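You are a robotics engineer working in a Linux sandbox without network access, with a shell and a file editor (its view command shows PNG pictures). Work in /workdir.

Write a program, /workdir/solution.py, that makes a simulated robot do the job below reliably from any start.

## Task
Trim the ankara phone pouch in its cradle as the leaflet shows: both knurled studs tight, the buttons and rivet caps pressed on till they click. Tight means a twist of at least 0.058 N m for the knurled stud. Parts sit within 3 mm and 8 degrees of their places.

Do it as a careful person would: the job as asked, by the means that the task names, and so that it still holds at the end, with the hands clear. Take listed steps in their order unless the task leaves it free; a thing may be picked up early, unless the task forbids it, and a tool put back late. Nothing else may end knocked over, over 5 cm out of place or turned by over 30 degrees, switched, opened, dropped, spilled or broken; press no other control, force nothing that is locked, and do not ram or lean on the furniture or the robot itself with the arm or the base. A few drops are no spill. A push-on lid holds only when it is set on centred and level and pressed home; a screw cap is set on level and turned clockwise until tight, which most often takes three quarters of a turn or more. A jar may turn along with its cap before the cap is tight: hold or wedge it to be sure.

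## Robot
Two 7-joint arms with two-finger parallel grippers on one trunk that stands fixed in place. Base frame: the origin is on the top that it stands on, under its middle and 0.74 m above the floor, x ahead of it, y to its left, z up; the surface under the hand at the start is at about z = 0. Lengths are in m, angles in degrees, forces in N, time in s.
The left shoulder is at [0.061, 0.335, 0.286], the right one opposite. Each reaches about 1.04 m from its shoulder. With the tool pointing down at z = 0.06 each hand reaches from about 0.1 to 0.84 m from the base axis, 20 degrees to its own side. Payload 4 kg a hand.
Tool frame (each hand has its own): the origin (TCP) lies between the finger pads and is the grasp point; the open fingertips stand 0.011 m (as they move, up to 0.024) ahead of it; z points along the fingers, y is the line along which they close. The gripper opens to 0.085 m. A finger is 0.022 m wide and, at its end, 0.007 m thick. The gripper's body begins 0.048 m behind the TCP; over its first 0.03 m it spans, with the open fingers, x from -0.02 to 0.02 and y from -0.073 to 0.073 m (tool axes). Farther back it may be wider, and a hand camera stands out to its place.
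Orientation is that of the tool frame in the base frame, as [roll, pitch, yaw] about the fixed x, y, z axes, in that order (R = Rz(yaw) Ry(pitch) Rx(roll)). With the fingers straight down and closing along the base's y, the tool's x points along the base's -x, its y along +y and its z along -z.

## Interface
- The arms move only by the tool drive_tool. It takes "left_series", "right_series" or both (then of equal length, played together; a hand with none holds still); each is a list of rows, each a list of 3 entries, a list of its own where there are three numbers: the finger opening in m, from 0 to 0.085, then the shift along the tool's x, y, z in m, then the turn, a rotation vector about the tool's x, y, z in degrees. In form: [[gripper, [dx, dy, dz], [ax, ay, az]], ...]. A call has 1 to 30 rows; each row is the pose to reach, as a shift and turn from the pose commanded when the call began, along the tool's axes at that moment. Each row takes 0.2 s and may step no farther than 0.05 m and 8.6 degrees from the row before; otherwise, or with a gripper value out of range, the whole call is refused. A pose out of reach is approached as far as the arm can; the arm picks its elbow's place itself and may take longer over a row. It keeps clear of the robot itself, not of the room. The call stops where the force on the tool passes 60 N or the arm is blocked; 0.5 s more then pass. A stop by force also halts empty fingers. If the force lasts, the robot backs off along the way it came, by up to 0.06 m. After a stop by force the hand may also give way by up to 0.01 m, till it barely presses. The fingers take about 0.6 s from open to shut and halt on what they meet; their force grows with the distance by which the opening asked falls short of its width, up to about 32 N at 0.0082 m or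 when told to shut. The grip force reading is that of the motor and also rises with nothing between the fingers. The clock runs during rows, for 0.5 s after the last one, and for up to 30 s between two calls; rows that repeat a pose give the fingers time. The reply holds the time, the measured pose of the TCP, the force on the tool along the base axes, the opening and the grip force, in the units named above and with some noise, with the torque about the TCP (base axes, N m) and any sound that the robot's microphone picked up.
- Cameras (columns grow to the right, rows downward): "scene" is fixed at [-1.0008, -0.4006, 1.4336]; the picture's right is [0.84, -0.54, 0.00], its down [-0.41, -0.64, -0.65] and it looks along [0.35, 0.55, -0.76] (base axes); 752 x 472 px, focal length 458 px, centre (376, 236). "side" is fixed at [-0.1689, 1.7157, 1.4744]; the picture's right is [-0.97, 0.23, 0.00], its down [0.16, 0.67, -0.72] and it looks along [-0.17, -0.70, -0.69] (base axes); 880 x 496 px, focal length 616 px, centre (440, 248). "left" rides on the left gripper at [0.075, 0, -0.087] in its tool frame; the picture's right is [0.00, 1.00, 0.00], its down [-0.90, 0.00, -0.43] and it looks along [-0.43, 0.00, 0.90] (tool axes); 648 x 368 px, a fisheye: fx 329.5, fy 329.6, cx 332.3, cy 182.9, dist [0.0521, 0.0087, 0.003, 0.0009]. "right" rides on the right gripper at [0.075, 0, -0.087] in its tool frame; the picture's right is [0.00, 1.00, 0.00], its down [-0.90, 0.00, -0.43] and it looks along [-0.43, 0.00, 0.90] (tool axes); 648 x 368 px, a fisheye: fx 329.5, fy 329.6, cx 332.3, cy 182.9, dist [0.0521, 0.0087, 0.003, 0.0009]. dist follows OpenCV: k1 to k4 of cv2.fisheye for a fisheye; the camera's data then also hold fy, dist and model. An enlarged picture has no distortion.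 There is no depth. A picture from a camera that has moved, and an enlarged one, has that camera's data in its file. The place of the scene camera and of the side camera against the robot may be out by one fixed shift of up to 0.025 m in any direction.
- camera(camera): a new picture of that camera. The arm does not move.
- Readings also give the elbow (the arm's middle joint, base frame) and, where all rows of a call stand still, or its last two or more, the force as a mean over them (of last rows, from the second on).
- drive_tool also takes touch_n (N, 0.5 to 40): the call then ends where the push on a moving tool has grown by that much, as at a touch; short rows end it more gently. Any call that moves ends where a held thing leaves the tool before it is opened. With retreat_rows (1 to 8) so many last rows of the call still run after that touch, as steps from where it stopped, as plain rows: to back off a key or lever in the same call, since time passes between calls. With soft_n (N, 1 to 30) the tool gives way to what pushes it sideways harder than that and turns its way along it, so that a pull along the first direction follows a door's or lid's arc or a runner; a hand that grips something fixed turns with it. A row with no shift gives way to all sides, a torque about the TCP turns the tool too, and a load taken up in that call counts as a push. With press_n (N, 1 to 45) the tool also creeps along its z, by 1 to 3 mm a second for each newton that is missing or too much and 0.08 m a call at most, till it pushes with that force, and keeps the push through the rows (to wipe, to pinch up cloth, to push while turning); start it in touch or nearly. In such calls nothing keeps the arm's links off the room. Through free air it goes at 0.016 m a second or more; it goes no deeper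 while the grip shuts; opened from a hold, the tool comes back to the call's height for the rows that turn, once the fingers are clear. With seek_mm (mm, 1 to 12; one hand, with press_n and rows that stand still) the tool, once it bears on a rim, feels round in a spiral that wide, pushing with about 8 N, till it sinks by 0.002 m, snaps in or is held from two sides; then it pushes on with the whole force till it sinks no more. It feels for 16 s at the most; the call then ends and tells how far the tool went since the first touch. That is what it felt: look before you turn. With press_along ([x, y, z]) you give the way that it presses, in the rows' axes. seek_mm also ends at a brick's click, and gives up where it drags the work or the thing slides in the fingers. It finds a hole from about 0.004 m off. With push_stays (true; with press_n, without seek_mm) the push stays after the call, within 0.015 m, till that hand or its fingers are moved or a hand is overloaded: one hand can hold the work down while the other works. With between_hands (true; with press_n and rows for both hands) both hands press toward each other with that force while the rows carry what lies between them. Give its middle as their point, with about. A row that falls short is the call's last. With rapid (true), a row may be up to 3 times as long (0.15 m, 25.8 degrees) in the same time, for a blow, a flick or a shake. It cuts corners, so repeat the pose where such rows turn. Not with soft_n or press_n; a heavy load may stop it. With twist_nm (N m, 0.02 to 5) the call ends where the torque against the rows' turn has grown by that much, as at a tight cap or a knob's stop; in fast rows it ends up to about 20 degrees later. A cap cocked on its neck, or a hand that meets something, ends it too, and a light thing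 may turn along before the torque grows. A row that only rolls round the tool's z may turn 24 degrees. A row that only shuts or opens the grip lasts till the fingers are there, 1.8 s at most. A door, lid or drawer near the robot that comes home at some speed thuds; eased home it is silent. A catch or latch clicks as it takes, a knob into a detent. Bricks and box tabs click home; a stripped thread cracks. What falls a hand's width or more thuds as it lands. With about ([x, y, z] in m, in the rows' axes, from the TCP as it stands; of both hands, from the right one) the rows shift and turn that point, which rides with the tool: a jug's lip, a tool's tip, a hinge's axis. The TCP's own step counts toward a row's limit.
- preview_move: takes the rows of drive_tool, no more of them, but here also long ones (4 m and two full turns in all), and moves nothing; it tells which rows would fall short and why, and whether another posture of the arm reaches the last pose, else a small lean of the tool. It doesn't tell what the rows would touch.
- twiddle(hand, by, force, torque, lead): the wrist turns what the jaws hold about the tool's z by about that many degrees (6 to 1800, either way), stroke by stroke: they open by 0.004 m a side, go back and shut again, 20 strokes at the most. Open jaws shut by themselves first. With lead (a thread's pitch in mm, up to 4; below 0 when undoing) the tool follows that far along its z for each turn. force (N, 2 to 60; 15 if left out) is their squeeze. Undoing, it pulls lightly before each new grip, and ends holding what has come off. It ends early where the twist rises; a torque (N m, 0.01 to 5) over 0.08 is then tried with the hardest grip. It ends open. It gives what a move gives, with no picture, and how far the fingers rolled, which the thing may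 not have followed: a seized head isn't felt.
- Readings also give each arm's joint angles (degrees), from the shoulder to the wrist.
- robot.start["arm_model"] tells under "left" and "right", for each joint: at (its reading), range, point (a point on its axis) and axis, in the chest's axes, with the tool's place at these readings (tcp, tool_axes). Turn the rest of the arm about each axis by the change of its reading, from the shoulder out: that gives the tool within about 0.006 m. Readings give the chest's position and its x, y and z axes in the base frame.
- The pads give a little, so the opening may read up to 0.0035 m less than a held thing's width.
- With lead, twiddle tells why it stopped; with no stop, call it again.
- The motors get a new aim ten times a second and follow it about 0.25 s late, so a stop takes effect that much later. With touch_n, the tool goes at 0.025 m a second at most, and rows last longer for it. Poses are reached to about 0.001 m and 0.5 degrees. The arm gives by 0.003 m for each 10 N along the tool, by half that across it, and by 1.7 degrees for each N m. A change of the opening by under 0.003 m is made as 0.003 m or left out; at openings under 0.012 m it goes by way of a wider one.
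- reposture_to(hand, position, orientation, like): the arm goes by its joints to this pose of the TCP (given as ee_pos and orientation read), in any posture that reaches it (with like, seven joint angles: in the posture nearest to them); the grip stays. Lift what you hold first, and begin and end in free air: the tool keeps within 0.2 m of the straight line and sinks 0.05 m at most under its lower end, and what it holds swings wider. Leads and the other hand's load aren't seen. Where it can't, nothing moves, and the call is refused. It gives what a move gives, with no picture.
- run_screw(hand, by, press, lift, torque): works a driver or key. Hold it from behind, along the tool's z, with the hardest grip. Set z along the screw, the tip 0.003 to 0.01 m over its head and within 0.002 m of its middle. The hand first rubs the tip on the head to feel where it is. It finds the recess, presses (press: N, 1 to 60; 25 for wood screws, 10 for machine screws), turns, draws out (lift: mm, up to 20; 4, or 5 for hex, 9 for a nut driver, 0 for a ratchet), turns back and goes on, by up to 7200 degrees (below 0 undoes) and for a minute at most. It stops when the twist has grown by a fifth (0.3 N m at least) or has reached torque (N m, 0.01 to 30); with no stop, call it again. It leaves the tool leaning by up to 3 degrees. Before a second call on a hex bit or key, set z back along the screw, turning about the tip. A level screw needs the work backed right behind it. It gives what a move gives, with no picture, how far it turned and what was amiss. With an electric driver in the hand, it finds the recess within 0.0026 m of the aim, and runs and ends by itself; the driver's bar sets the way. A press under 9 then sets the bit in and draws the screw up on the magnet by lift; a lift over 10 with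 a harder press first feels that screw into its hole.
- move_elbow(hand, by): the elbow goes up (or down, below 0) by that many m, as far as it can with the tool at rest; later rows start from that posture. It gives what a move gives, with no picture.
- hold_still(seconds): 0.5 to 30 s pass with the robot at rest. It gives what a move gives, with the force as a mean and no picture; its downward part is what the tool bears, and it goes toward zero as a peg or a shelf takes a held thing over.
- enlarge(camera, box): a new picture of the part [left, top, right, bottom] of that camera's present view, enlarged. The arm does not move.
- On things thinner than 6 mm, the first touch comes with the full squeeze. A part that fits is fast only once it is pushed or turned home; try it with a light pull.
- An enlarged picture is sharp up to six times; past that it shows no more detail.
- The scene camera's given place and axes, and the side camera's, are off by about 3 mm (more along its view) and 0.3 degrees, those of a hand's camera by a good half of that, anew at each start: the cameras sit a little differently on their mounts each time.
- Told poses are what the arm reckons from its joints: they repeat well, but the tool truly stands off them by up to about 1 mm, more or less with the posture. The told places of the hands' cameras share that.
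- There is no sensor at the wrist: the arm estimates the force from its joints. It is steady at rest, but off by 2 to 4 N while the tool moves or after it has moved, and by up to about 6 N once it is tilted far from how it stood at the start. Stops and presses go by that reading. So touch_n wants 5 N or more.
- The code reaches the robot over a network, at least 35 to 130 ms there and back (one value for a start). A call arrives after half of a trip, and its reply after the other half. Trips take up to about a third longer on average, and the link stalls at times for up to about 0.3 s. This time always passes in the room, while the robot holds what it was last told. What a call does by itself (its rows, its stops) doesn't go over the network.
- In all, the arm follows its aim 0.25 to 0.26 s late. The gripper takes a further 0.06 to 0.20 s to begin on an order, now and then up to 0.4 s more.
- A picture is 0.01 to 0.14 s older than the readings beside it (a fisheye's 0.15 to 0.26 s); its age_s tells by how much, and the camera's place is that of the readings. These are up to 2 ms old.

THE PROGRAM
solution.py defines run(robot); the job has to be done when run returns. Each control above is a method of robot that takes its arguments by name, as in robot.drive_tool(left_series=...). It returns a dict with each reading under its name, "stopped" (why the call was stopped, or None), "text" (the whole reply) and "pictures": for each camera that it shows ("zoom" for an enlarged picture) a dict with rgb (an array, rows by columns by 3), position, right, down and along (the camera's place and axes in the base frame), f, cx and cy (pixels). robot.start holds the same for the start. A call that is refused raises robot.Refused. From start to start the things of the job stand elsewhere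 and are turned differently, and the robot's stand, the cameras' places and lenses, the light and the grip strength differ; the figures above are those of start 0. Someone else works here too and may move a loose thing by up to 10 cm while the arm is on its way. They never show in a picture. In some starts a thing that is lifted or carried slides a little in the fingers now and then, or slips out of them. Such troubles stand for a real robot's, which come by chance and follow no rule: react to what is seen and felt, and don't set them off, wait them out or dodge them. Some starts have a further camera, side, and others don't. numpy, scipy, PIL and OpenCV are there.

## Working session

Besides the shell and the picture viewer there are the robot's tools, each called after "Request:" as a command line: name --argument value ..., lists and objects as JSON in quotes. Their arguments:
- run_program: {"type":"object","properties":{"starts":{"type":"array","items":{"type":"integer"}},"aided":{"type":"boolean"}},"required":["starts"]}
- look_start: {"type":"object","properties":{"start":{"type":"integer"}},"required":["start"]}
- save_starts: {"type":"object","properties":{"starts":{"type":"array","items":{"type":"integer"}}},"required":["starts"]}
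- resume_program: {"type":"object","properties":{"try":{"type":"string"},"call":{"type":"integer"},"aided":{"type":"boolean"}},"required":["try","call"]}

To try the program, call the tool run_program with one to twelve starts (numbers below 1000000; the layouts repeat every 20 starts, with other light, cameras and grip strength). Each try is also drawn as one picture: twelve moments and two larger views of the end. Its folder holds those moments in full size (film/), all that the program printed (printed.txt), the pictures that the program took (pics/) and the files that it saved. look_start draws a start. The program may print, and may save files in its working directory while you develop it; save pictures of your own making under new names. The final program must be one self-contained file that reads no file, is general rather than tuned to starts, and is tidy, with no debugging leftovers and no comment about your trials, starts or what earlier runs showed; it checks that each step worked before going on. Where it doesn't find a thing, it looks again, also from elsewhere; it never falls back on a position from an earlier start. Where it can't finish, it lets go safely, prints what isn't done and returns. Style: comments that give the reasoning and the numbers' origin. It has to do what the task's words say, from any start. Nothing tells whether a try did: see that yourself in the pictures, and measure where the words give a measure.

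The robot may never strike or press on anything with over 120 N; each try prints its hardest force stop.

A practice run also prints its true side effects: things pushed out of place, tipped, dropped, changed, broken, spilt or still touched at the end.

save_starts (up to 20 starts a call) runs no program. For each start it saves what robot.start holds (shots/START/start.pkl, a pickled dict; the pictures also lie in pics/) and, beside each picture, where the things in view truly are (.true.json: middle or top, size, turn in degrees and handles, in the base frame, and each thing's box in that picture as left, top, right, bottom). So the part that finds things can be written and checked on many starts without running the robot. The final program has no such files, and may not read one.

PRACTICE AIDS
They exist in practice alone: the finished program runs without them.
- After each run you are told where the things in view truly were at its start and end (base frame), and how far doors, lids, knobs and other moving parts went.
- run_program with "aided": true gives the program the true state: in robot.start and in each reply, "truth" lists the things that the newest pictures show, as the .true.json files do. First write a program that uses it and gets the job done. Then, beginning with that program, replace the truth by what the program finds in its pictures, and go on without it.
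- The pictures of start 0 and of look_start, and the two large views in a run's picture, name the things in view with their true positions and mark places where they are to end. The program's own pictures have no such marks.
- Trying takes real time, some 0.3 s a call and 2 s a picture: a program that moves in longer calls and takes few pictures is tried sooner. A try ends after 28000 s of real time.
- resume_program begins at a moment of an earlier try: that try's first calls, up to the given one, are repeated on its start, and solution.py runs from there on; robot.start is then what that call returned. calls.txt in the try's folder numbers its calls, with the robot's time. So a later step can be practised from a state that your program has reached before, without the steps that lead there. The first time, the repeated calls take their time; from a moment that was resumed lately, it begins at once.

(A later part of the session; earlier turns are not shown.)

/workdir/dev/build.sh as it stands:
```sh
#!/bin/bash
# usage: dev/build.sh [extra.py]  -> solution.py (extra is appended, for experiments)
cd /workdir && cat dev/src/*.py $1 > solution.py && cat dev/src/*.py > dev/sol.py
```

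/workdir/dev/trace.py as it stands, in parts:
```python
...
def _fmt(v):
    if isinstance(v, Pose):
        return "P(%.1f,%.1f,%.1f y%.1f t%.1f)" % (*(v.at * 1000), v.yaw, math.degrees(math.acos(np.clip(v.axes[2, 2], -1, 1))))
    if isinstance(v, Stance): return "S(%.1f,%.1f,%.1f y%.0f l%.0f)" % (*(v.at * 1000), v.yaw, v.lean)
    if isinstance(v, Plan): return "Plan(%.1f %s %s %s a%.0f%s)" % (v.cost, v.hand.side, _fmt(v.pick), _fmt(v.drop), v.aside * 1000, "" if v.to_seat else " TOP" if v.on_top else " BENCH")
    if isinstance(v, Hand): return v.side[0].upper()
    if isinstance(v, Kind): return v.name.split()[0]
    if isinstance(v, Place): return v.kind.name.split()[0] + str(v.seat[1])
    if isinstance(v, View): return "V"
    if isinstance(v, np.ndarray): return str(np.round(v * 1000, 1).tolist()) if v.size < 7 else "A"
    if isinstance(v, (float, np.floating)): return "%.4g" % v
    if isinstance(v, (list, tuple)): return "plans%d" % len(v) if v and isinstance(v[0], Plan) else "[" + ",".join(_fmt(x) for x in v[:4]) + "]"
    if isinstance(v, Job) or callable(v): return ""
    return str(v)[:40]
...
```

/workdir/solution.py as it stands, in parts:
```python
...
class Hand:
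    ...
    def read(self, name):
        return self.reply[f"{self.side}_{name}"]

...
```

```bash
cd /workdir && cat dev/src/50_plan.py
```

```text
# ---------------------------------------------------------------------------- planning

@dataclass
class Block:
    """An obstacle: a box that stands on the table under a pose."""
    pose: Pose
    half: tuple
    top: float

    def distance(self, points):
        beyond = np.c_[abs(self.pose.local(points)[:, :2]) - self.half, points[:, 2] - self.top]
        return np.linalg.norm(np.maximum(beyond, 0), axis=1) + np.minimum(beyond.max(1), 0)

    def gap_to(self, point):
        """How far beside the box a point is, seen from above."""
        return self.distance(np.array([[*point[:2], -1.0]]))[0]


def block_of(kind, pose):
    points = Pose.level(*pose.at, pose.yaw).local(pose.place(kind.cloud))
    return Block(Pose.level(*pose.at, pose.yaw), tuple(abs(points[:, :2]).max(0)),
                 pose.at[2] + points[:, 2].max())


def fixture_blocks(pouch):
    """The board, the pouch, the six blocks of its cradle and its pins."""
    boxes = [(0, 40, 320, 130, 9), (0, 0, 90, 50, 27)]
    boxes += [(x, y, 20, 4.5, 23) for x in (54, -54) for y in (55, -55)]
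    boxes += [(x, 0, 4.5, 30, 23) for x in (95, -95)]
    boxes += [(x, y, 2, 2, 27 + h) for x, y, h in PIN_PLACES + [(53, 35, 13), (53, -35, 13)]]
    return [Block(pouch @ Pose.level(x * MM, y * MM, 0), (hx * MM, hy * MM), top * MM)
            for x, y, hx, hy, top in boxes]


def gripper_points(gap):
    """Points on the fingers and on the way that they close, and points on the body, wrist and
    camera, in tool axes."""
    tip, inner = fingertip(gap), gap / 2
    fingers = [(x, side * (inner + out * MM), tip - back * MM)
               for back, outs, half in ((0, (-2, 0, 3.5, 7), 11), (4, (0, 7), 11), (4, (10,), 6),
                                        (10, (0, 7), 11), (10, (13,), 6), (22, (0, 8, 16), 11))
               for out in outs for x in np.linspace(-half, half, 7) * MM for side in (-1, 1)]
    body = [(x, y, z) for x in (-0.02, 0.02) for y, z in ((-0.073, -0.048), (0.073, -0.048),
                                                          (-inner - 0.025, tip - 0.04),
                                                          (inner + 0.025, tip - 0.04))]
    wrist = [point for z in (-85, -130, -200, -310) for point in circle(50, z, count=8)]
    camera = [(x, y, z) for x, z in ((0.07, -0.072), (0.105, -0.09)) for y in (-0.03, 0.03)]
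    return np.array(fingers), np.array(body + wrist + camera)


class Leaflet:
    """The leaflet's easel behind the board: 0.42 m wide, leaning back by 27 degrees."""

    def __init__(self, views, pouch):
        # Its foot is the line beyond the board where white card begins behind red-brown wood.
        step = 3 * MM
        points = grid(Pose.level(pouch.at[0] + 0.24, pouch.at[1], TABLE_Z), 0.065, 0.45, step)
        plans = [view.plan(points) for view in views]
        total = sum((rgb + 6.0) * shown[..., None] for rgb, shown in plans) + [1.3, 1.0, 1.0]
        wood = np.clip(np.log(total[..., 0] / total[..., 1]), 0, 0.4).astype(np.float32)
        best = -np.inf
        for yaw in range(-12, 13):
            x, y, _ = np.moveaxis(grid(Pose.level(0, 0, 0, -yaw), 0.06, 0.24, step), -1, 0)
            card = (abs(x - 0.006) < 0.006) & (abs(y) < 0.21)
            beside = (abs(x) < 0.012) & (abs(y) < 0.235) & ~card
            score = cv2.filter2D(wood, -1, beside / beside.sum() - card / card.sum(),
                                 borderType=cv2.BORDER_REPLICATE)
            if score.max() > best:
                best = score.max()
                self.foot = Pose(points[np.unravel_index(score.argmax(), score.shape)], turn(Z, yaw))

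    def distance(self, points):
        x, y, z = self.foot.local(points).T
        slope = math.radians(27)
        return np.max([z * math.sin(slope) - x * math.cos(slope), abs(y) - 0.215, z - 0.27], axis=0)


def clearance(stance, gap, blocks, leaflet):
    """The least room that the gripper has from things, in m (below 0: it hits)."""
    fingers, body = (stance.pose.place(points) for points in gripper_points(gap))
    room = min(leaflet.distance(fingers).min(), leaflet.distance(body).min() - 8 * MM,
               body[:, 2].min() - 0.015)
    for block in blocks:
        if block.top > fingers[:, 2].min() and block.gap_to(stance.at) < 0.09:
            room = min(room, block.distance(fingers).min())
        if block.top > body[:, 2].min() - 0.01:
            # The body's points are few, so each stands for all within 30 mm round it.
            over = body[block.distance(body * [1, 1, 0] - Z) < 0.03, 2]
            room = min(room, over.min(initial=1.0) - block.top - 3 * MM)
    return room


MARGIN = 4 * MM                    # between each open finger and the part


def on_stand(kind, pose):
    return abs(underside(kind, pose) - STAND_Z) < 0.1 * MM


def grip_line(kind, pose, crosswise):
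    """The yaw at which the fingers close on a part rightly, and its period.

    Straps are held across, the tab by its ends and the band across: only so do the fingers
    find room between the parts that are on the pouch by then.  A round part that lies aslant is
    held across its axis, so that leaning the hand rights it.  Crosswise to all that, a part can
    only be laid aside.
    """
    x, y, _ = pose.axes[:, int((kind is STRAP) == crosswise) if kind.flat else 2]
    if kind.flat or math.hypot(x, y) > 0.2:
        return math.degrees(math.atan2(y, x)) + 90 * (crosswise and not kind.flat), 180
    return pose.yaw, 15


def on_side(kind, pose):
    return not kind.flat and abs(pose.tilt - 90) < 25


def grip_span(kind, pose, yaw):
    """The point of a part that comes midway between the fingers at a yaw, and its width there."""
    points, middle, across = kind.cloud, kind.middle, turn(Z, yaw) @ Y
    if kind is STRAP:
        # The D-ring reaches 16.5 mm beyond the leather and is wider, so the fingers keep off it.
        points, middle = np.r_[points, [[40.5 * MM, 0, 2 * MM]]], middle - 3 * MM * X
    reach = (pose.place(points) - pose.place(middle)) @ across
    return pose.place(middle) + across * (reach.max() + reach.min()) / 2, float(np.ptp(reach))


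def grip_stance(kind, pose, yaw, lean, aside):
    """Where the tool stands to hold a part, by aside off the fingers' middle, and how far the
    fingertips then reach past the part's middle."""
    axes = attitude(yaw, lean)
    middle, width = grip_span(kind, pose, yaw)
    middle = middle + aside * (np.cross(axes[:, 1], -pose.axes[:, 2]) if kind.flat else axes[:, 0])
    # The fingertips go down to the part's underside (a stud's knurl begins 3 mm up), but
    # their lower corner, 11 mm off the middle, stays 1.2 mm over what lies beneath.  Beside a
    # stand it may reach 3 mm under the part, which then still comes onto its pins.
    wished = kind.middle[2] - 2 * MM * (kind is STUD) + abs(axes[:, 1] @ pose.axes[:, 2]) * width / 2
    floor = underside(kind, pose) - 4.2 * MM * on_stand(kind, pose)
    depth = min(wished, (floor + 1.2 * MM + 11 * MM * abs(axes[2, 0]) - middle[2]) / axes[2, 2])
    return Stance(middle + axes[:, 2] * (depth - fingertip(width)), yaw, lean), depth


def facing(point, yaw, lean, distance):
    """The stance that has a point in the middle of the picture, this far ahead of the TCP."""
    ahead = [0.075 - 0.478 * (distance + 0.087), 0.0, distance]
    return Stance(point - attitude(yaw, lean) @ ahead, yaw, lean)


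@dataclass
class Plan:
    cost: float
    hand: Hand
    pick: Stance
    aside: float = 0.0
    drop: Stance = None
    to_seat: bool = False
    on_top: bool = False       # of a stroke: it draws the part by its top


@dataclass
class Planner:
    """Weighs the ways to take a part from where it lies to its seat, or to a free spot.

    Costs count about one for each mm of room that is missing or each 4 degrees of lean.
    """
    kind: Kind
    pose: Pose
    pouch: Pose
    blocks: list
    leaflet: Leaflet
    failures: list
    crosswise: bool = False

    HOVER = 0.04       # of the fingertips over the board, before a part is laid down

    def __post_init__(self):
        yaw, _ = grip_line(self.kind, self.pose, self.crosswise)
        self.gap = grip_span(self.kind, self.pose, yaw)[1] + 2 * MARGIN

    def both_ways(self):
        """This planner and, where the part allows it, one that grips it crosswise."""
        allowed = self.kind in (STRAP, TAB) or on_side(self.kind, self.pose)
        return [self] + [replace(self, crosswise=True)] * allowed

    def yaws(self, pose, hand):
        first, step = grip_line(self.kind, pose, self.crosswise)
        yaws = hand.easy_yaw + wrap(first - hand.easy_yaw, step) + step * np.arange(-12, 13)
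        return [float(yaw) for yaw in yaws if abs(yaw - hand.easy_yaw) < 150]

    def cost(self, hand, stance, wanted, shut=False):
        if not all(hand.comfortable(s) for s in (stance, stance.shifted(0.07 * Z))):
            return math.inf
        room = clearance(stance, 0.0 if shut else self.gap, self.blocks, self.leaflet)
        short = max(0.0, wanted - room) / MM
        cost = short + 0.3 * short ** 2 + 14 * (room < 0.3 * MM)
        # What went wrong once is apt to do so again, also with the other hand or its other side.
        for other, failed in self.failures:
            cost += 3 * (hand is other and stance.near(failed, 0.015, 20))
            cost += 4 * (norm((stance.at - failed.at)[:2]) < 6 * MM
                         and abs(wrap(stance.yaw - failed.yaw, 180)) < 20)
        return cost + ((stance.yaw - hand.easy_yaw) / 130) ** 4

    def picks(self, hand, lean, aside):
        kind, pose = self.kind, self.pose
        for yaw in self.yaws(pose, hand):
            stance, depth = grip_stance(kind, pose, yaw, lean, aside)
            along, across, _ = abs(pose.axes[:, 2] @ stance.pose.axes)
            # On the long side of a flat part even a fingertip's lower corner alone gets a hold,
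            # but a dome is squeezed out of a shallow grip.
            if depth + kind.flat * along * 11 * MM > 0.5 * MM:
                shallow = max(0.0, 0.4 * kind.middle[2] - depth) / MM * (1 if kind.flat else 3)
                # A part that slopes from one finger to the other by over 20 degrees may tip up,
                # and the round wire of a D-ring is apt to slip.
                slope = min(across, math.sqrt(abs(1 - across ** 2)))
                unsure = 25 * max(0.0, slope - 0.35) + 13 * (kind is STRAP and self.crosswise)
                lopsided = abs(aside) / MM / (5 if kind.flat else 3)
                cost = self.cost(hand, stance, 5 * MM) + lopsided + shallow + unsure
                if cost < 50:
                    yield Plan(cost, hand, stance, aside)

    def all_picks(self, hand):
        """Picks at any lean, and off the middle: on a flat part up to 9 mm from its corner."""
        side = self.kind.size[int((self.kind is STRAP) == self.crosswise)]
        most, count = (side / 2 - 9 * MM, 7) if self.kind.flat else (6 * MM, 5)
        for lean, aside in itertools.product((0, 10, -10, 20, -20, 30, -30, 45),
                                             np.linspace(-most, most, count)):
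            yield from self.picks(hand, lean, aside)

    def to_seat(self, hands, place):
        """Plans with room for the fingers at both ends, as upright as the arm can do it."""
        kind, target, plans = self.kind, place.on(self.pouch), []
        rest = max(place.loose, 1.5) * MM * Z
        for lean, hand, aside in itertools.product((0, 6, -6, 12, -12, 18, -18, 25, -25), hands,
                                                   (0.0,) if kind.flat else (0.0, 4 * MM, -4 * MM)):
            leaning = (abs(lean) + 2 * (lean < 0)) / 4
            if plans and leaning > min(plan.cost for plan in plans) + 4:
                break
            ends = {}
            for plan in self.picks(hand, lean, aside):
                held = plan.pick.pose.inverse() @ self.pose
                for yaw in self.yaws(target, hand):
                    axes = attitude(yaw, lean)
                    # Straps and the tab have a right way round.
                    if kind in (STRAP, TAB) and (axes @ held.axes)[:, 0] @ target.axes[:, 0] < 0:
                        continue
                    drop = Stance(target.at - axes @ held.at, yaw, lean)
                    if yaw not in ends or kind.flat:
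                        ends[yaw] = self.cost(hand, drop.shifted(rest), 3 * MM)
                    # A button or cap lies on its stand as it is to sit, so it is better not turned.
                    twist = abs(yaw - plan.pick.yaw)
                    turning = twist / 300 + 4 * (kind.snaps and twist > 8 and on_stand(kind, self.pose))
                    plans.append(replace(plan, drop=drop, to_seat=True,
                                         cost=plan.cost + leaning + ends[yaw] + turning))
        return plans

    def free_spots(self, hand, lean):
        """(cost, stance) over the empty strip of board beyond the pouch, best first."""
        spots = []
        for along in (-0.06, 0.0, 0.06, -0.13, 0.13):
            spot = np.array([*self.pouch.place([along, 0.112, 0.0])[:2], BOARD_Z + 0.012])
            room = min(block.gap_to(spot) for block in self.blocks if block.top > BOARD_Z + MM)
            crowded = max(0.0, 0.02 + norm(self.kind.size) / 2 - room) / (3 * MM)
            crowded += 3 * self.kind.flat * (norm((spot - self.pose.at)[:2]) < 0.03)
            for yaw in hand.easy_yaw + np.arange(-135, 136, 30):
                stance = Stance(spot - attitude(yaw, lean)[:, 2] * fingertip(self.gap), yaw, lean)
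                spots.append((crowded + self.cost(hand, stance, 8 * MM),
                              stance.shifted((self.HOVER - 0.012) * Z)))
        return sorted(spots, key=lambda spot: spot[0])

    def to_free_spot(self, hands):
        """Plans that lay a part down as near upright as a change of lean brings it.  The board
        allows about 85 degrees at a time, so a part that is upside down goes by its side."""
        kind, plans = self.kind, []
        for hand in hands:
            spots = {lean: self.free_spots(hand, lean)[:6:2] for lean in range(-30, 61, 15)}
            for plan, (lean, ends) in itertools.product(self.all_picks(hand), spots.items()):
                held, axes = plan.pick.pose.inverse() @ self.pose, attitude(0.0, lean)
                tilt = Pose(held.at, axes @ held.axes).tilt
                corner = axes[2, 2] * fingertip(self.gap) - 11 * MM * abs(axes[2, 0])
                fall = max(0.0, (held.place(kind.cloud) @ axes[2]).min() - corner)
                cost = (plan.cost + (abs(plan.pick.lean) + abs(lean)) / 30 + fall / (3 * MM)
                        + tilt / 5 + abs(wrap(tilt, 90)) / 5)
                plans += [replace(plan, cost=cost + more, drop=drop) for more, drop in ends]
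        return plans

    def escape(self, hands, points, way):
        """(cost, distance) of the best place to grip a flat part at, if it is slid along a way.
        points lie in its middle plane."""
        def overlap(points):
            return sum(np.sum(block.distance(points) < -0.5 * MM) for block in self.blocks)

        lying = Pose.level(*self.pose.at[:2], underside(self.kind, self.pose), self.pose.yaw)
        ends = [(math.inf, 0.0)]
        for far in np.arange(10, 71, 10) * MM:
            if overlap(points + far * way) > overlap(points):
                break
            there = lying.shifted(far * way)
            tries = itertools.product(replace(self, pose=there).both_ways(), hands, (0, 12))
            cramped = min((plan.cost for planner, hand, lean in tries
                           for plan in planner.picks(hand, lean, 0.0)), default=40)
            propped = bool(overlap(there.place(self.pose.local(points))))
            ends.append((cramped + 6 * propped + far / (10 * MM), far))
        return min(ends)

    def sweeps(self, hands, start, end, yaws, leans, cost, on_top):
        """Plans that take the shut fingertips along a line."""
        for hand, yaw, lean in itertools.product(hands, yaws, leans):
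            yaw = hand.easy_yaw + wrap(yaw - hand.easy_yaw)
            line = [Stance(tip - attitude(yaw, lean)[:, 2] * fingertip(0.0), yaw, lean)
                    for tip in np.linspace(start, end, 6)]
            room = max(self.cost(hand, stance, 2 * MM, shut=True) for stance in line)
            yield Plan(cost + room + lean / 4, hand, line[0], drop=line[-1], on_top=on_top)

    def strokes(self, hands):
        """Plans that slide a flat part toward more room with the shut fingertips: from behind an
        edge or, less surely, by pressing on its top."""
        kind, pose, plans = self.kind, self.pose, []
        points = pose.place(grid(Pose(kind.middle), *(kind.size[:2] / 2 - MM), 2 * MM).reshape(-1, 3))
        middle, ground = pose.place(kind.middle), underside(kind, pose)
        top = points[np.linalg.norm(points - middle, axis=1) < 0.012, 2].max() + 2 * MM
        for angle in range(0, 360, 30):
            heading = pose.yaw + angle
            way = turn(Z, heading) @ X
            cost, far = self.escape(hands, points, way)
            if cost >= 20:
                continue
            # The fingers shove with their narrow sides, which are upright and 11 mm off their middle.
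            centre, length = grip_span(kind, pose, heading - 90)
            behind = np.array([*centre[:2], ground + 2 * MM]) - (length / 2 + 11 * MM + MARGIN) * way
            for share in (0, 0.15, -0.15, 0.3, -0.3) if angle % 90 == 0 else ():
                start = behind + share * grip_span(kind, pose, heading)[1] * np.cross(Z, way)
                plans += self.sweeps(hands, start, start + (far + MARGIN) * way,
                                     (heading, heading + 180), (0,), cost + 12 * abs(share), False)
            # Down a slope the fingertips mostly slide, and the part stays.  Else it follows about
            # half of a stroke; over 35 mm the fingertips would run off it.
            cost += 10 + 20 * max(0.0, way @ pose.axes[:, 2])
            end = np.array([*middle[:2], ground + kind.size[2]]) + min(2 * far, 35 * MM) * way
            plans += self.sweeps(hands, np.array([*middle[:2], top]), end,
                                 pose.yaw + np.arange(0, 360, 45), (0, 12), cost, True)
        return [plan for plan in plans if plan.cost < 35]
```

```bash
cd /workdir && bash dev/build.sh dev/trace.py && python3 -c "import ast;ast.parse(open('solution.py').read())"
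```

```text
(no output)
```

Request:
run_program --starts '[111,114]'

```text
start 111: the program ran to its end; ended at 1342 s after 755 calls; force stops 0; side effects: none; picture: runs/033_start111/film.png
truly, at the start (base frame, m): dotted pocket band middle [0.327, 0.34, 0.019], turned -90.0 degrees; yellow closing tab middle [0.237, -0.041, 0.019], turned -90.0 degrees; strap loop middle [0.312, -0.024, 0.019], turned -90.0 degrees; strap loop middle [0.312, -0.119, 0.019], turned -90.0 degrees; knurled stud middle [0.445, 0.025, 0.006], turned -28.0 degrees; knurled stud middle [0.11, -0.017, 0.006], turned -147.0 degrees; rivet cap middle [0.357, 0.415, 0.021], turned -90.0 degrees; rivet cap middle [0.302, 0.415, 0.021], turned -90.0 degrees; large button middle [0.237, -0.115, 0.023], turned -90.0 degrees; green covered button middle [0.222, 0.36, 0.022], turned -90.0 degrees; orange covered button middle [0.222, 0.415, 0.022], turned -90.0 degrees; white covered button middle [0.222, 0.305, 0.022], turned -90.0 degrees; pouch leaflet middle [0.565, 0.15, 0.133], turned -90.0 degrees; stiffened phone pouch middle [0.252, 0.15, 0.025], turned -90.0 degrees; pouch work board middle [0.292, 0.15, 0.01], turned -90.0 degrees
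truly, at the end (base frame, m): dotted pocket band middle [0.253, 0.21, 0.029], turned -90.0 degrees; yellow closing tab middle [0.253, 0.098, 0.029], turned -89.0 degrees; strap loop middle [0.289, 0.095, 0.029], turned -90.0 degrees; strap loop middle [0.219, 0.095, 0.029], turned -88.0 degrees; knurled stud middle [0.218, 0.099, 0.037], turned -113.0 degrees; knurled stud middle [0.288, 0.099, 0.037], turned -159.0 degrees; rivet cap middle [0.219, 0.21, 0.035], turned -90.0 degrees; rivet cap middle [0.287, 0.21, 0.035], turned -97.0 degrees; large button middle [0.253, 0.114, 0.037], turned -90.0 degrees; green covered button middle [0.222, 0.161, 0.032], turned -165.0 degrees; orange covered button middle [0.253, 0.161, 0.032], turned -91.0 degrees; white covered button middle [0.284, 0.161, 0.032], turned -89.0 degrees; folded green pouch middle [0.21, 0.75, 0.009], turned -86.0 degrees; folded orange pouch middle [0.11, 0.715, 0.009], turned -96.0 degrees
Mishap: the right arm stopped: stopped in row 6 (right hand): the held
Mishap: the green button is no longer where it was
The pouch is trimmed.

start 114: the program ran to its end; ended at 1200 s after 701 calls; force stops 0; side effects: none; picture: runs/033_start114/film.png
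truly, at the start (base frame, m): dotted pocket band middle [0.377, 0.39, 0.019], turned -90.0 degrees; yellow closing tab middle [0.287, 0.009, 0.019], turned -90.0 degrees; strap loop middle [0.362, 0.026, 0.019], turned -90.0 degrees; strap loop middle [0.362, -0.069, 0.019], turned -90.0 degrees; knurled stud middle [0.214, 0.247, 0.015], turned -151.0 degrees; knurled stud middle [0.249, -0.097, 0.015], turned -35.0 degrees; rivet cap middle [0.407, 0.465, 0.021], turned -90.0 degrees; rivet cap middle [0.352, 0.465, 0.021], turned -90.0 degrees; large button middle [0.287, -0.065, 0.023], turned -90.0 degrees; green covered button middle [0.272, 0.41, 0.022], turned -90.0 degrees; orange covered button middle [0.272, 0.465, 0.022], turned -90.0 degrees; white covered button middle [0.272, 0.355, 0.022], turned -90.0 degrees; stiffened phone pouch middle [0.302, 0.2, 0.025], turned -90.0 degrees; pouch work board middle [0.342, 0.2, 0.01], turned -90.0 degrees; folded green pouch middle [0.26, 0.8, 0.009], turned -86.0 degrees; pouch leaflet middle [0.609, 0.281, 0.133], turned -87.0 degrees
truly, at the end (base frame, m): dotted pocket band middle [0.302, 0.26, 0.029], turned -90.0 degrees; yellow closing tab middle [0.303, 0.147, 0.029], turned -89.0 degrees; strap loop middle [0.338, 0.145, 0.029], turned -90.0 degrees; strap loop middle [0.269, 0.144, 0.029], turned -89.0 degrees; knurled stud middle [0.338, 0.149, 0.037], turned -173.0 degrees; knurled stud middle [0.268, 0.148, 0.037], turned -44.0 degrees; rivet cap middle [0.269, 0.259, 0.035], turned -101.0 degrees; rivet cap middle [0.337, 0.26, 0.035], turned -90.0 degrees; large button middle [0.303, 0.163, 0.037], turned -162.0 degrees; green covered button middle [0.272, 0.21, 0.032], turned -90.0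 degrees; orange covered button middle [0.303, 0.21, 0.032], turned -90.0 degrees; white covered button middle [0.334, 0.211, 0.032], turned -90.0 degrees; folded green pouch middle [0.26, 0.8, 0.009], turned -86.0 degrees; folded orange pouch middle [0.16, 0.765, 0.009], turned -96.0 degrees; coiled strap middle [0.06, 0.781, 0.009], turned 90.0 degrees
Mishap: the left arm stopped: stopped in row 8 (left hand): the held t
Mishap: the pocket band is no longer where it was
The pouch is trimmed.
```

```bash
cd /workdir; for r in 033_start111 033_start114; do echo == $r; grep -a "measure\|PRINT\|> fit" runs/$r/trace.txt | sed 's/\[V,V\] //g; s/  */ /g' | cut -c1-170; done
```

```text
== 033_start111
 60 77 > fit strap35 q=0.48,0.46
 65 83 measure strap [310.0, -17.0, 21.0] [Block(pose=Pose(at=array([0.29225956, 0.,Block(pose=Pose(at=array([0.25225965, 0.,Block(pose=Pose(at=array([0.30714221, 0.,Bloc
 88 108 > fit strap-35
 93 113 measure strap [310.0, -110.0, 21.0] [Block(pose=Pose(at=array([0.29207944, 0.,Block(pose=Pose(at=array([0.25207949, 0.,Block(pose=Pose(at=array([0.30699797, 0.,Bl
 116 139 > fit knurled35
 122 151 measure knurled [109.0, -17.0, 11.0] [Block(pose=Pose(at=array([0.29173648, 0.,Block(pose=Pose(at=array([0.25173675, 0.,Block(pose=Pose(at=array([0.30653575, 0.,
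 195 410 > fit knurled-35
 202 423 measure knurled [443.5, 23.5, 11.0] [Block(pose=Pose(at=array([0.29167449, 0.,Block(pose=Pose(at=array([0.25167496, 0.,Block(pose=Pose(at=array([0.30641362, 0.,B
 282 702 > fit closing0
 287 708 measure closing [238.0, -44.0, 21.0] [Block(pose=Pose(at=array([0.29175508, 0.,Block(pose=Pose(at=array([0.25175712, 0.,Block(pose=Pose(at=array([0.30729957, 0.,
 314 740 > fit large0
 320 750 measure large [233.5, -119.0, 21.0] [Block(pose=Pose(at=array([0.29131811, 0.,Block(pose=Pose(at=array([0.2513249 , 0.,Block(pose=Pose(at=array([0.30731102, 0.,B
 355 797 > fit white31
 360 802 measure white [218.5, 305.5, 21.0] [Block(pose=Pose(at=array([0.29114863, 0.,Block(pose=Pose(at=array([0.2511512 , 0.,Block(pose=Pose(at=array([0.30675927, 0.,Bl
 392 846 > fit orange0
 398 855 measure orange [220.0, 416.5, 21.0] [Block(pose=Pose(at=array([0.29161368, 0.,Block(pose=Pose(at=array([0.25161534, 0.,Block(pose=Pose(at=array([0.30710459, 0.,B
 432 895 > fit green-31
 437 900 measure green [220.0, 361.0, 21.0] [Block(pose=Pose(at=array([0.29162024, 0.,Block(pose=Pose(at=array([0.25162449, 0.,Block(pose=Pose(at=array([0.30740547, 0.,Bl
 452 923 !! set_down Trouble: the right arm stopped: stopped in row 6 (right hand): the held thing left the tool; the commanded pose is now the measured one
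 452 923 !! fit Trouble: the right arm stopped: stopped in row 6 (right hand): the held thing left the tool; the commanded pose is now the measured one
 452 923 PRINT Mishap: the right arm stopped: stopped in row 6 (right hand): the held thing left the tool; the commanded pose is now the measured one
 486 952 > fit green-31
 498 976 measure green [221.4, 158.6, 31.6] [Block(pose=Pose(at=array([0.29073841, 0.,Block(pose=Pose(at=array([0.25074232, 0.,Block(pose=Pose(at=array([0.30649272, 0.,Bl
 503 982 measure green [227.0, 340.9, 21.0] [Block(pose=Pose(at=array([0.29073841, 0.,Block(pose=Pose(at=array([0.25074232, 0.,Block(pose=Pose(at=array([0.30649272, 0.,Bl
 522 1022 measure green [363.1, 210.4, 17.7] [Block(pose=Pose(at=array([0.29073841, 0.,Block(pose=Pose(at=array([0.25074232, 0.,Block(pose=Pose(at=array([0.30649272, 0.,B
 544 1057 measure green [359.6, 208.2, 24.8] [Block(pose=Pose(at=array([0.29073841, 0.,Block(pose=Pose(at=array([0.25074232, 0.,Block(pose=Pose(at=array([0.30649272, 0.,B
 549 1070 PRINT Mishap: the green button is no longer where it was
 593 1109 > fit green-31
 605 1138 measure green [221.6, 158.5, 31.8] [Block(pose=Pose(at=array([0.29279274, 0.,Block(pose=Pose(at=array([0.25279675, 0.,Block(pose=Pose(at=array([0.30855637, 0.,B
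 610 1143 measure green [380.0, 285.2, 21.0] [Block(pose=Pose(at=array([0.29279274, 0.,Block(pose=Pose(at=array([0.25279675, 0.,Block(pose=Pose(at=array([0.30855637, 0.,B
 641 1189 > fit pocket0
 647 1199 measure pocket [324.5, 339.2, 21.0] [Block(pose=Pose(at=array([0.29253848, 0.,Block(pose=Pose(at=array([0.25254111, 0.,Block(pose=Pose(at=array([0.30815725, 0.,
 679 1238 > fit rivet34
 685 1247 measure rivet [302.0, 412.7, 21.0] [Block(pose=Pose(at=array([0.29296868, 0.,Block(pose=Pose(at=array([0.25297031, 0.,Block(pose=Pose(at=array([0.30845547, 0.,B
 716 1285 > fit rivet-34
 721 1290 measure rivet [357.5, 412.7, 21.0] [Block(pose=Pose(at=array([0.29298356, 0.,Block(pose=Pose(at=array([0.25298425, 0.,Block(pose=Pose(at=array([0.3082995 , 0.,B
 755 1342 PRINT The pouch is trimmed.
== 033_start114
 51 60 > fit strap35 q=0.69,0.67
 57 71 measure strap [362.0, 35.0, 21.0] [Block(pose=Pose(at=array([0.34202177, 0.,Block(pose=Pose(at=array([0.30202179, 0.,Block(pose=Pose(at=array([0.35707885, 0.,Block
 80 99 > fit strap-35
 85 104 measure strap [362.0, -61.0, 21.0] [Block(pose=Pose(at=array([0.34218191, 0.,Block(pose=Pose(at=array([0.30218206, 0.,Block(pose=Pose(at=array([0.35732791, 0.,Blo
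 107 128 > fit knurled35
 113 138 measure knurled [215.0, 251.0, 11.0] [Block(pose=Pose(at=array([0.34211706, 0.,Block(pose=Pose(at=array([0.30211762, 0.,Block(pose=Pose(at=array([0.35740107, 0.,
 184 392 > fit knurled-35
 189 396 measure knurled [251.0, -98.5, 11.0] [Block(pose=Pose(at=array([0.34255055, 0.,Block(pose=Pose(at=array([0.30255089, 0.,Block(pose=Pose(at=array([0.35777401, 0.,
 263 651 > fit closing0
 269 661 measure closing [287.0, 8.0, 21.0] [Block(pose=Pose(at=array([0.3409206 , 0.,Block(pose=Pose(at=array([0.30092102, 0.,Block(pose=Pose(at=array([0.35616653, 0.,Bl
 291 684 > fit large0
 297 692 measure large [288.5, -64.0, 21.0] [Block(pose=Pose(at=array([0.34205182, 0.,Block(pose=Pose(at=array([0.30205679, 0.,Block(pose=Pose(at=array([0.35790074, 0.,Bl
 309 712 !! set_down Trouble: the left arm stopped: stopped in row 8 (left hand): the held thing left the tool; the commanded pose is now the measured one
 309 712 !! fit Trouble: the left arm stopped: stopped in row 8 (left hand): the held thing left the tool; the commanded pose is now the measured one
 309 712 PRINT Mishap: the left arm stopped: stopped in row 8 (left hand): the held thing left the tool; the commanded pose is now the measured one
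 343 739 > fit large0
 355 764 measure large [302.1, 161.7, 36.3] [Block(pose=Pose(at=array([0.34128798, 0.,Block(pose=Pose(at=array([0.30129266, 0.,Block(pose=Pose(at=array([0.35711299, 0.,Bl
 361 774 measure large [296.9, -13.5, 21.0] [Block(pose=Pose(at=array([0.34128798, 0.,Block(pose=Pose(at=array([0.30129266, 0.,Block(pose=Pose(at=array([0.35711299, 0.,Bl
 382 812 measure large [417.3, 263.5, 15.3] [Block(pose=Pose(at=array([0.34128798, 0.,Block(pose=Pose(at=array([0.30129266, 0.,Block(pose=Pose(at=array([0.35711299, 0.,Bl
 413 850 > fit white31
 418 858 measure white [271.4, 354.0, 21.0] [Block(pose=Pose(at=array([0.34188004, 0.,Block(pose=Pose(at=array([0.30188466, 0.,Block(pose=Pose(at=array([0.35769962, 0.,Bl
 456 905 > fit orange0
 462 914 measure orange [271.4, 465.0, 21.0] [Block(pose=Pose(at=array([0.34196912, 0.,Block(pose=Pose(at=array([0.3019731, 0.1,Block(pose=Pose(at=array([0.35772965, 0.,B
 496 953 > fit green-31
 501 957 measure green [271.4, 409.5, 21.0] [Block(pose=Pose(at=array([0.34276123, 0.,Block(pose=Pose(at=array([0.30276737, 0.,Block(pose=Pose(at=array([0.35870473, 0.,Bl
 537 1002 > fit pocket0
 543 1011 measure pocket [376.4, 385.5, 21.0] [Block(pose=Pose(at=array([0.34282878, 0.,Block(pose=Pose(at=array([0.30283325, 0.,Block(pose=Pose(at=array([0.35863452, 0.,
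 546 1016 PRINT Mishap: the pocket band is no longer where it was
 580 1042 > fit pocket0
 592 1064 measure pocket [302.0, 259.5, 28.7] [Block(pose=Pose(at=array([0.34276498, 0.,Block(pose=Pose(at=array([0.30276949, 0.,Block(pose=Pose(at=array([0.35857346, 0.,
 597 1069 measure pocket [377.5, 384.0, 21.0] [Block(pose=Pose(at=array([0.34276498, 0.,Block(pose=Pose(at=array([0.30276949, 0.,Block(pose=Pose(at=array([0.35857346, 0.,
 628 1105 > fit rivet34
 633 1110 measure rivet [352.0, 462.0, 21.0] [Block(pose=Pose(at=array([0.3438232 , 0.,Block(pose=Pose(at=array([0.30382733, 0.,Block(pose=Pose(at=array([0.35959741, 0.,B
 663 1146 > fit rivet-34
 668 1150 measure rivet [406.0, 462.0, 21.0] [Block(pose=Pose(at=array([0.34363169, 0.,Block(pose=Pose(at=array([0.30363577, 0.,Block(pose=Pose(at=array([0.35940154, 0.,B
 701 1200 PRINT The pouch is trimmed.
```

```bash
cd /workdir && python3 - <<'E'
s=open('dev/trace.py').read()
s=s.replace('''    if isinstance(v, View): return "V"\n''','''    if isinstance(v, View): return "V"\n    if isinstance(v, list) and v and isinstance(v[0], Block): return ""\n''')
open('dev/trace.py','w').write(s)
E
for r in 033_start111 033_start114; do echo == $r; grep -a "measure" runs/$r/trace.txt | grep -av "PRINT\|!!" | sed 's/\[V,V\] //g; s/\[Block.*-> /-> /; s/ q=.*//; s/  */ /g' | cut -c1-130; done; echo; awk '$1>=522 && $1<=550' runs/033_start111/trace.txt | sed 's/\[Block.*-> /-> /; s/\[V,V\] //g; s/  */ /g' | cut -c1-170;  echo; awk '$1>=543 && $1<=547' runs/033_start114/trace.txt | sed 's/\[Block.*-> /-> /; s/\[V,V\] //g; s/  */ /g' | cut -c1-170; awk '$1>=597 && $1<=604' runs/033_start114/trace.txt | sed 's/\[Block.*-> /-> /; s/\[V,V\] //g; s/  */ /g' | cut -c1-170
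```

```text
== 033_start111
 65 83 measure strap [310.0, -17.0, 21.0] -> [0.6628,P(312.3,-14.9,17.0 y-90.2 t0.0)] cpu2.0
 93 113 measure strap [310.0, -110.0, 21.0] -> [0.6977,P(312.2,-110.0,17.0 y-90.1 t0.0)] cpu2.1
 122 151 measure knurled [109.0, -17.0, 11.0] -> [0.499,P(108.9,-19.1,0.0 y0.0 t0.0)] cpu2.2
 202 423 measure knurled [443.5, 23.5, 11.0] -> [0.357,P(445.8,21.9,0.0 y0.0 t0.0)] cpu2.8
 287 708 measure closing [238.0, -44.0, 21.0] -> [0.6093,P(237.5,-41.2,17.0 y-90.2 t0.0)] cpu1.9
 320 750 measure large [233.5, -119.0, 21.0] -> [0.6117,P(237.5,-115.3,17.0 y0.0 t0.0)] cpu2.5
 360 802 measure white [218.5, 305.5, 21.0] -> [0.4454,P(222.3,304.0,17.0 y0.0 t0.0)] cpu2.7
 398 855 measure orange [220.0, 416.5, 21.0] -> [0.75,P(222.4,414.8,17.0 y0.0 t0.0)] cpu2.6
 437 900 measure green [220.0, 361.0, 21.0] -> [0.6378,P(222.6,359.9,17.0 y0.0 t0.0)] cpu2.6
 498 976 measure green [221.4, 158.6, 31.6] -> None
 503 982 measure green [227.0, 340.9, 21.0] -> [0.7088,P(224.9,345.4,12.3 y-136.2 t25.6)] cpu2.6
 522 1022 measure green [363.1, 210.4, 17.7] -> [0.5177,P(360.4,207.3,10.3 y44.9 t33.9)] cpu2.6
 544 1057 measure green [359.6, 208.2, 24.8] -> [0.7212,P(360.3,208.3,9.0 y0.0 t0.0)] cpu2.5
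 605 1138 measure green [221.6, 158.5, 31.8] -> None
 610 1143 measure green [380.0, 285.2, 21.0] -> [0.731,P(384.0,286.3,9.0 y0.0 t0.0)] cpu2.7
 647 1199 measure pocket [324.5, 339.2, 21.0] -> [0.2931,P(327.5,339.0,17.0 y90.1 t0.0)] cpu2.0
 685 1247 measure rivet [302.0, 412.7, 21.0] -> [0.4103,P(300.7,415.5,17.0 y0.0 t0.0)] cpu2.9
 721 1290 measure rivet [357.5, 412.7, 21.0] -> [0.3502,P(357.3,414.9,17.0 y0.0 t0.0)] cpu3.1
== 033_start114
 57 71 measure strap [362.0, 35.0, 21.0] -> [0.3248,P(362.7,34.4,17.0 y-90.0 t0.0)] cpu2.0
 85 104 measure strap [362.0, -61.0, 21.0] -> [0.6664,P(362.4,-59.4,17.0 y-90.0 t0.0)] cpu2.1
 113 138 measure knurled [215.0, 251.0, 11.0] -> [0.4671,P(215.0,246.6,9.0 y0.0 t0.0)] cpu3.9
 189 396 measure knurled [251.0, -98.5, 11.0] -> [0.4115,P(249.6,-96.6,9.0 y0.0 t0.0)] cpu2.5
 269 661 measure closing [287.0, 8.0, 21.0] -> [0.5597,P(288.0,8.3,17.0 y-89.9 t0.0)] cpu2.0
 297 692 measure large [288.5, -64.0, 21.0] -> [0.4266,P(287.5,-64.9,17.0 y0.0 t0.0)] cpu2.5
 355 764 measure large [302.1, 161.7, 36.3] -> None
 361 774 measure large [296.9, -13.5, 21.0] -> [0.311,P(295.2,-8.6,15.5 y-130.0 t30.7)] cpu2.5
 382 812 measure large [417.3, 263.5, 15.3] -> [0.5492,P(417.2,262.1,9.0 y0.0 t0.0)] cpu2.8
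 418 858 measure white [271.4, 354.0, 21.0] -> [0.6259,P(272.8,353.3,17.0 y0.0 t0.0)] cpu2.5
 462 914 measure orange [271.4, 465.0, 21.0] -> [0.7399,P(272.7,464.7,17.0 y0.0 t0.0)] cpu2.6
 501 957 measure green [271.4, 409.5, 21.0] -> [0.75,P(272.5,409.5,17.0 y0.0 t0.0)] cpu2.5
 543 1011 measure pocket [376.4, 385.5, 21.0] -> [0.01403,P(375.5,391.1,9.0 y91.2 t0.0)] cpu1.9
 592 1064 measure pocket [302.0, 259.5, 28.7] -> None
 597 1069 measure pocket [377.5, 384.0, 21.0] -> [0.2991,P(377.3,389.2,17.0 y90.1 t0.0)] cpu2.0
 633 1110 measure rivet [352.0, 462.0, 21.0] -> [0.098,P(353.3,464.7,17.0 y0.0 t0.0)] cpu2.9
 668 1150 measure rivet [406.0, 462.0, 21.0] -> [0.06525,P(408.3,464.3,17.0 y0.0 t0.0)] cpu3.0

 522 1022 measure green [363.1, 210.4, 17.7] -> [0.5177,P(360.4,207.3,10.3 y44.9 t33.9)] cpu2.6 q=0.71,0.54
 522 1022 inspect -> [0.5177,P(360.4,207.3,10.3 y44.9 t33.9)]
 522 1022 draw_out green P(360.4,207.3,14.6 y44.9 t33.9) -> None
 523 1022 choose plans1176 -> Plan(14.3 left S(367.8,213.2,36.8 y-141 l-20) S(356.3,206.8,72.0 y-155 l15) a0 BENCH)
 523 1022 > grip Plan(14.3 left S(367.8,213.2,36.8 y-141 l-20) S(356.3,206.8,72.0 y-155 l15) a0 BENCH) green P(360.4,207.3,14.6 y44.9 t33.9)
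 525 1030 refit L green P(360.4,207.3,14.6 y44.9 t33.9) 0.0045 -> P(364.8,210.9,14.6 y44.9 t33.9) q=0.51
 533 1038 hold L -> None at [365.0, 210.7, 14.6] mount [2.3, -0.0, -1.3] gap 20.5 F 8 W [1.1, -0.5, 2.7] held [-0.1, -0.0, 19.6]
 534 1039 > lay_down L S(356.3,206.8,72.0 y-155 l15)
 539 1051 > inspect green [359.6, 208.2, 24.8]
 544 1057 measure green [359.6, 208.2, 24.8] -> [0.7212,P(360.3,208.3,9.0 y0.0 t0.0)] cpu2.5 q=0.76,0.67
 544 1057 inspect -> [0.7212,P(360.3,208.3,9.0 y0.0 t0.0)]
 544 1057 draw_out green P(360.3,208.3,9.0 y0.0 t0.0) -> None
 547 1066 choose plans11280 -> Plan(0.0 right S(360.3,208.3,34.5 y-165 l0) S(219.6,156.4,52.5 y-164 l0) a0)
 547 1066 > grip Plan(0.0 right S(360.3,208.3,34.5 y-165 l0) S(219.6,156.4,52.5 y-164 l0) a0) green P(360.3,208.3,9.0 y0.0 t0.0)
 549 1070 refit R green P(360.3,208.3,9.0 y0.0 t0.0) 0.0045 -> None q=0.20
 549 1070 !! grip Trouble: the green button is no longer where it was
 549 1070 !! fit Trouble: the green button is no longer where it was
 549 1070 PRINT Mishap: the green button is no longer where it was
 549 1070 > free_hands 

 543 1011 measure pocket [376.4, 385.5, 21.0] -> [0.01403,P(375.5,391.1,9.0 y91.2 t0.0)] cpu1.9 q=0.19,0.10
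 543 1011 inspect -> [0.01403,P(375.5,391.1,9.0 y91.2 t0.0)]
 543 1011 draw_out pocket P(375.5,391.1,9.0 y91.2 t0.0) -> None
 544 1011 choose plans5 -> Plan(4.4 left S(375.5,391.1,31.6 y-179 l0) S(302.0,258.7,49.6 y-179 l0) a0)
 544 1011 > grip Plan(4.4 left S(375.5,391.1,31.6 y-179 l0) S(302.0,258.7,49.6 y-179 l0) a0) pocket P(375.5,391.1,9.0 y91.2 t0.0)
 546 1016 refit L pocket P(375.5,391.1,9.0 y91.2 t0.0) 0.0045 -> None q=0.26
 546 1016 !! grip Trouble: the pocket band is no longer where it was
 546 1016 !! fit Trouble: the pocket band is no longer where it was
 546 1016 PRINT Mishap: the pocket band is no longer where it was
 546 1016 > free_hands 
 597 1069 measure pocket [377.5, 384.0, 21.0] -> [0.2991,P(377.3,389.2,17.0 y90.1 t0.0)] cpu2.0 q=0.07,0.06
 597 1069 inspect -> [0.2991,P(377.3,389.2,17.0 y90.1 t0.0)]
 597 1069 draw_out pocket P(377.3,389.2,17.0 y90.1 t0.0) -> None
 598 1069 choose plans6 -> Plan(10.9 left S(381.4,389.2,38.0 y-180 l-12) S(305.9,258.6,48.0 y-179 l-12) a0)
 598 1069 > grip Plan(10.9 left S(381.4,389.2,38.0 y-180 l-12) S(305.9,258.6,48.0 y-179 l-12) a0) pocket P(377.3,389.2,17.0 y90.1 t0.0)
 600 1076 refit L pocket P(377.3,389.2,17.0 y90.1 t0.0) 0.0045 -> P(378.2,390.1,17.0 y90.2 t0.0) q=0.69
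```

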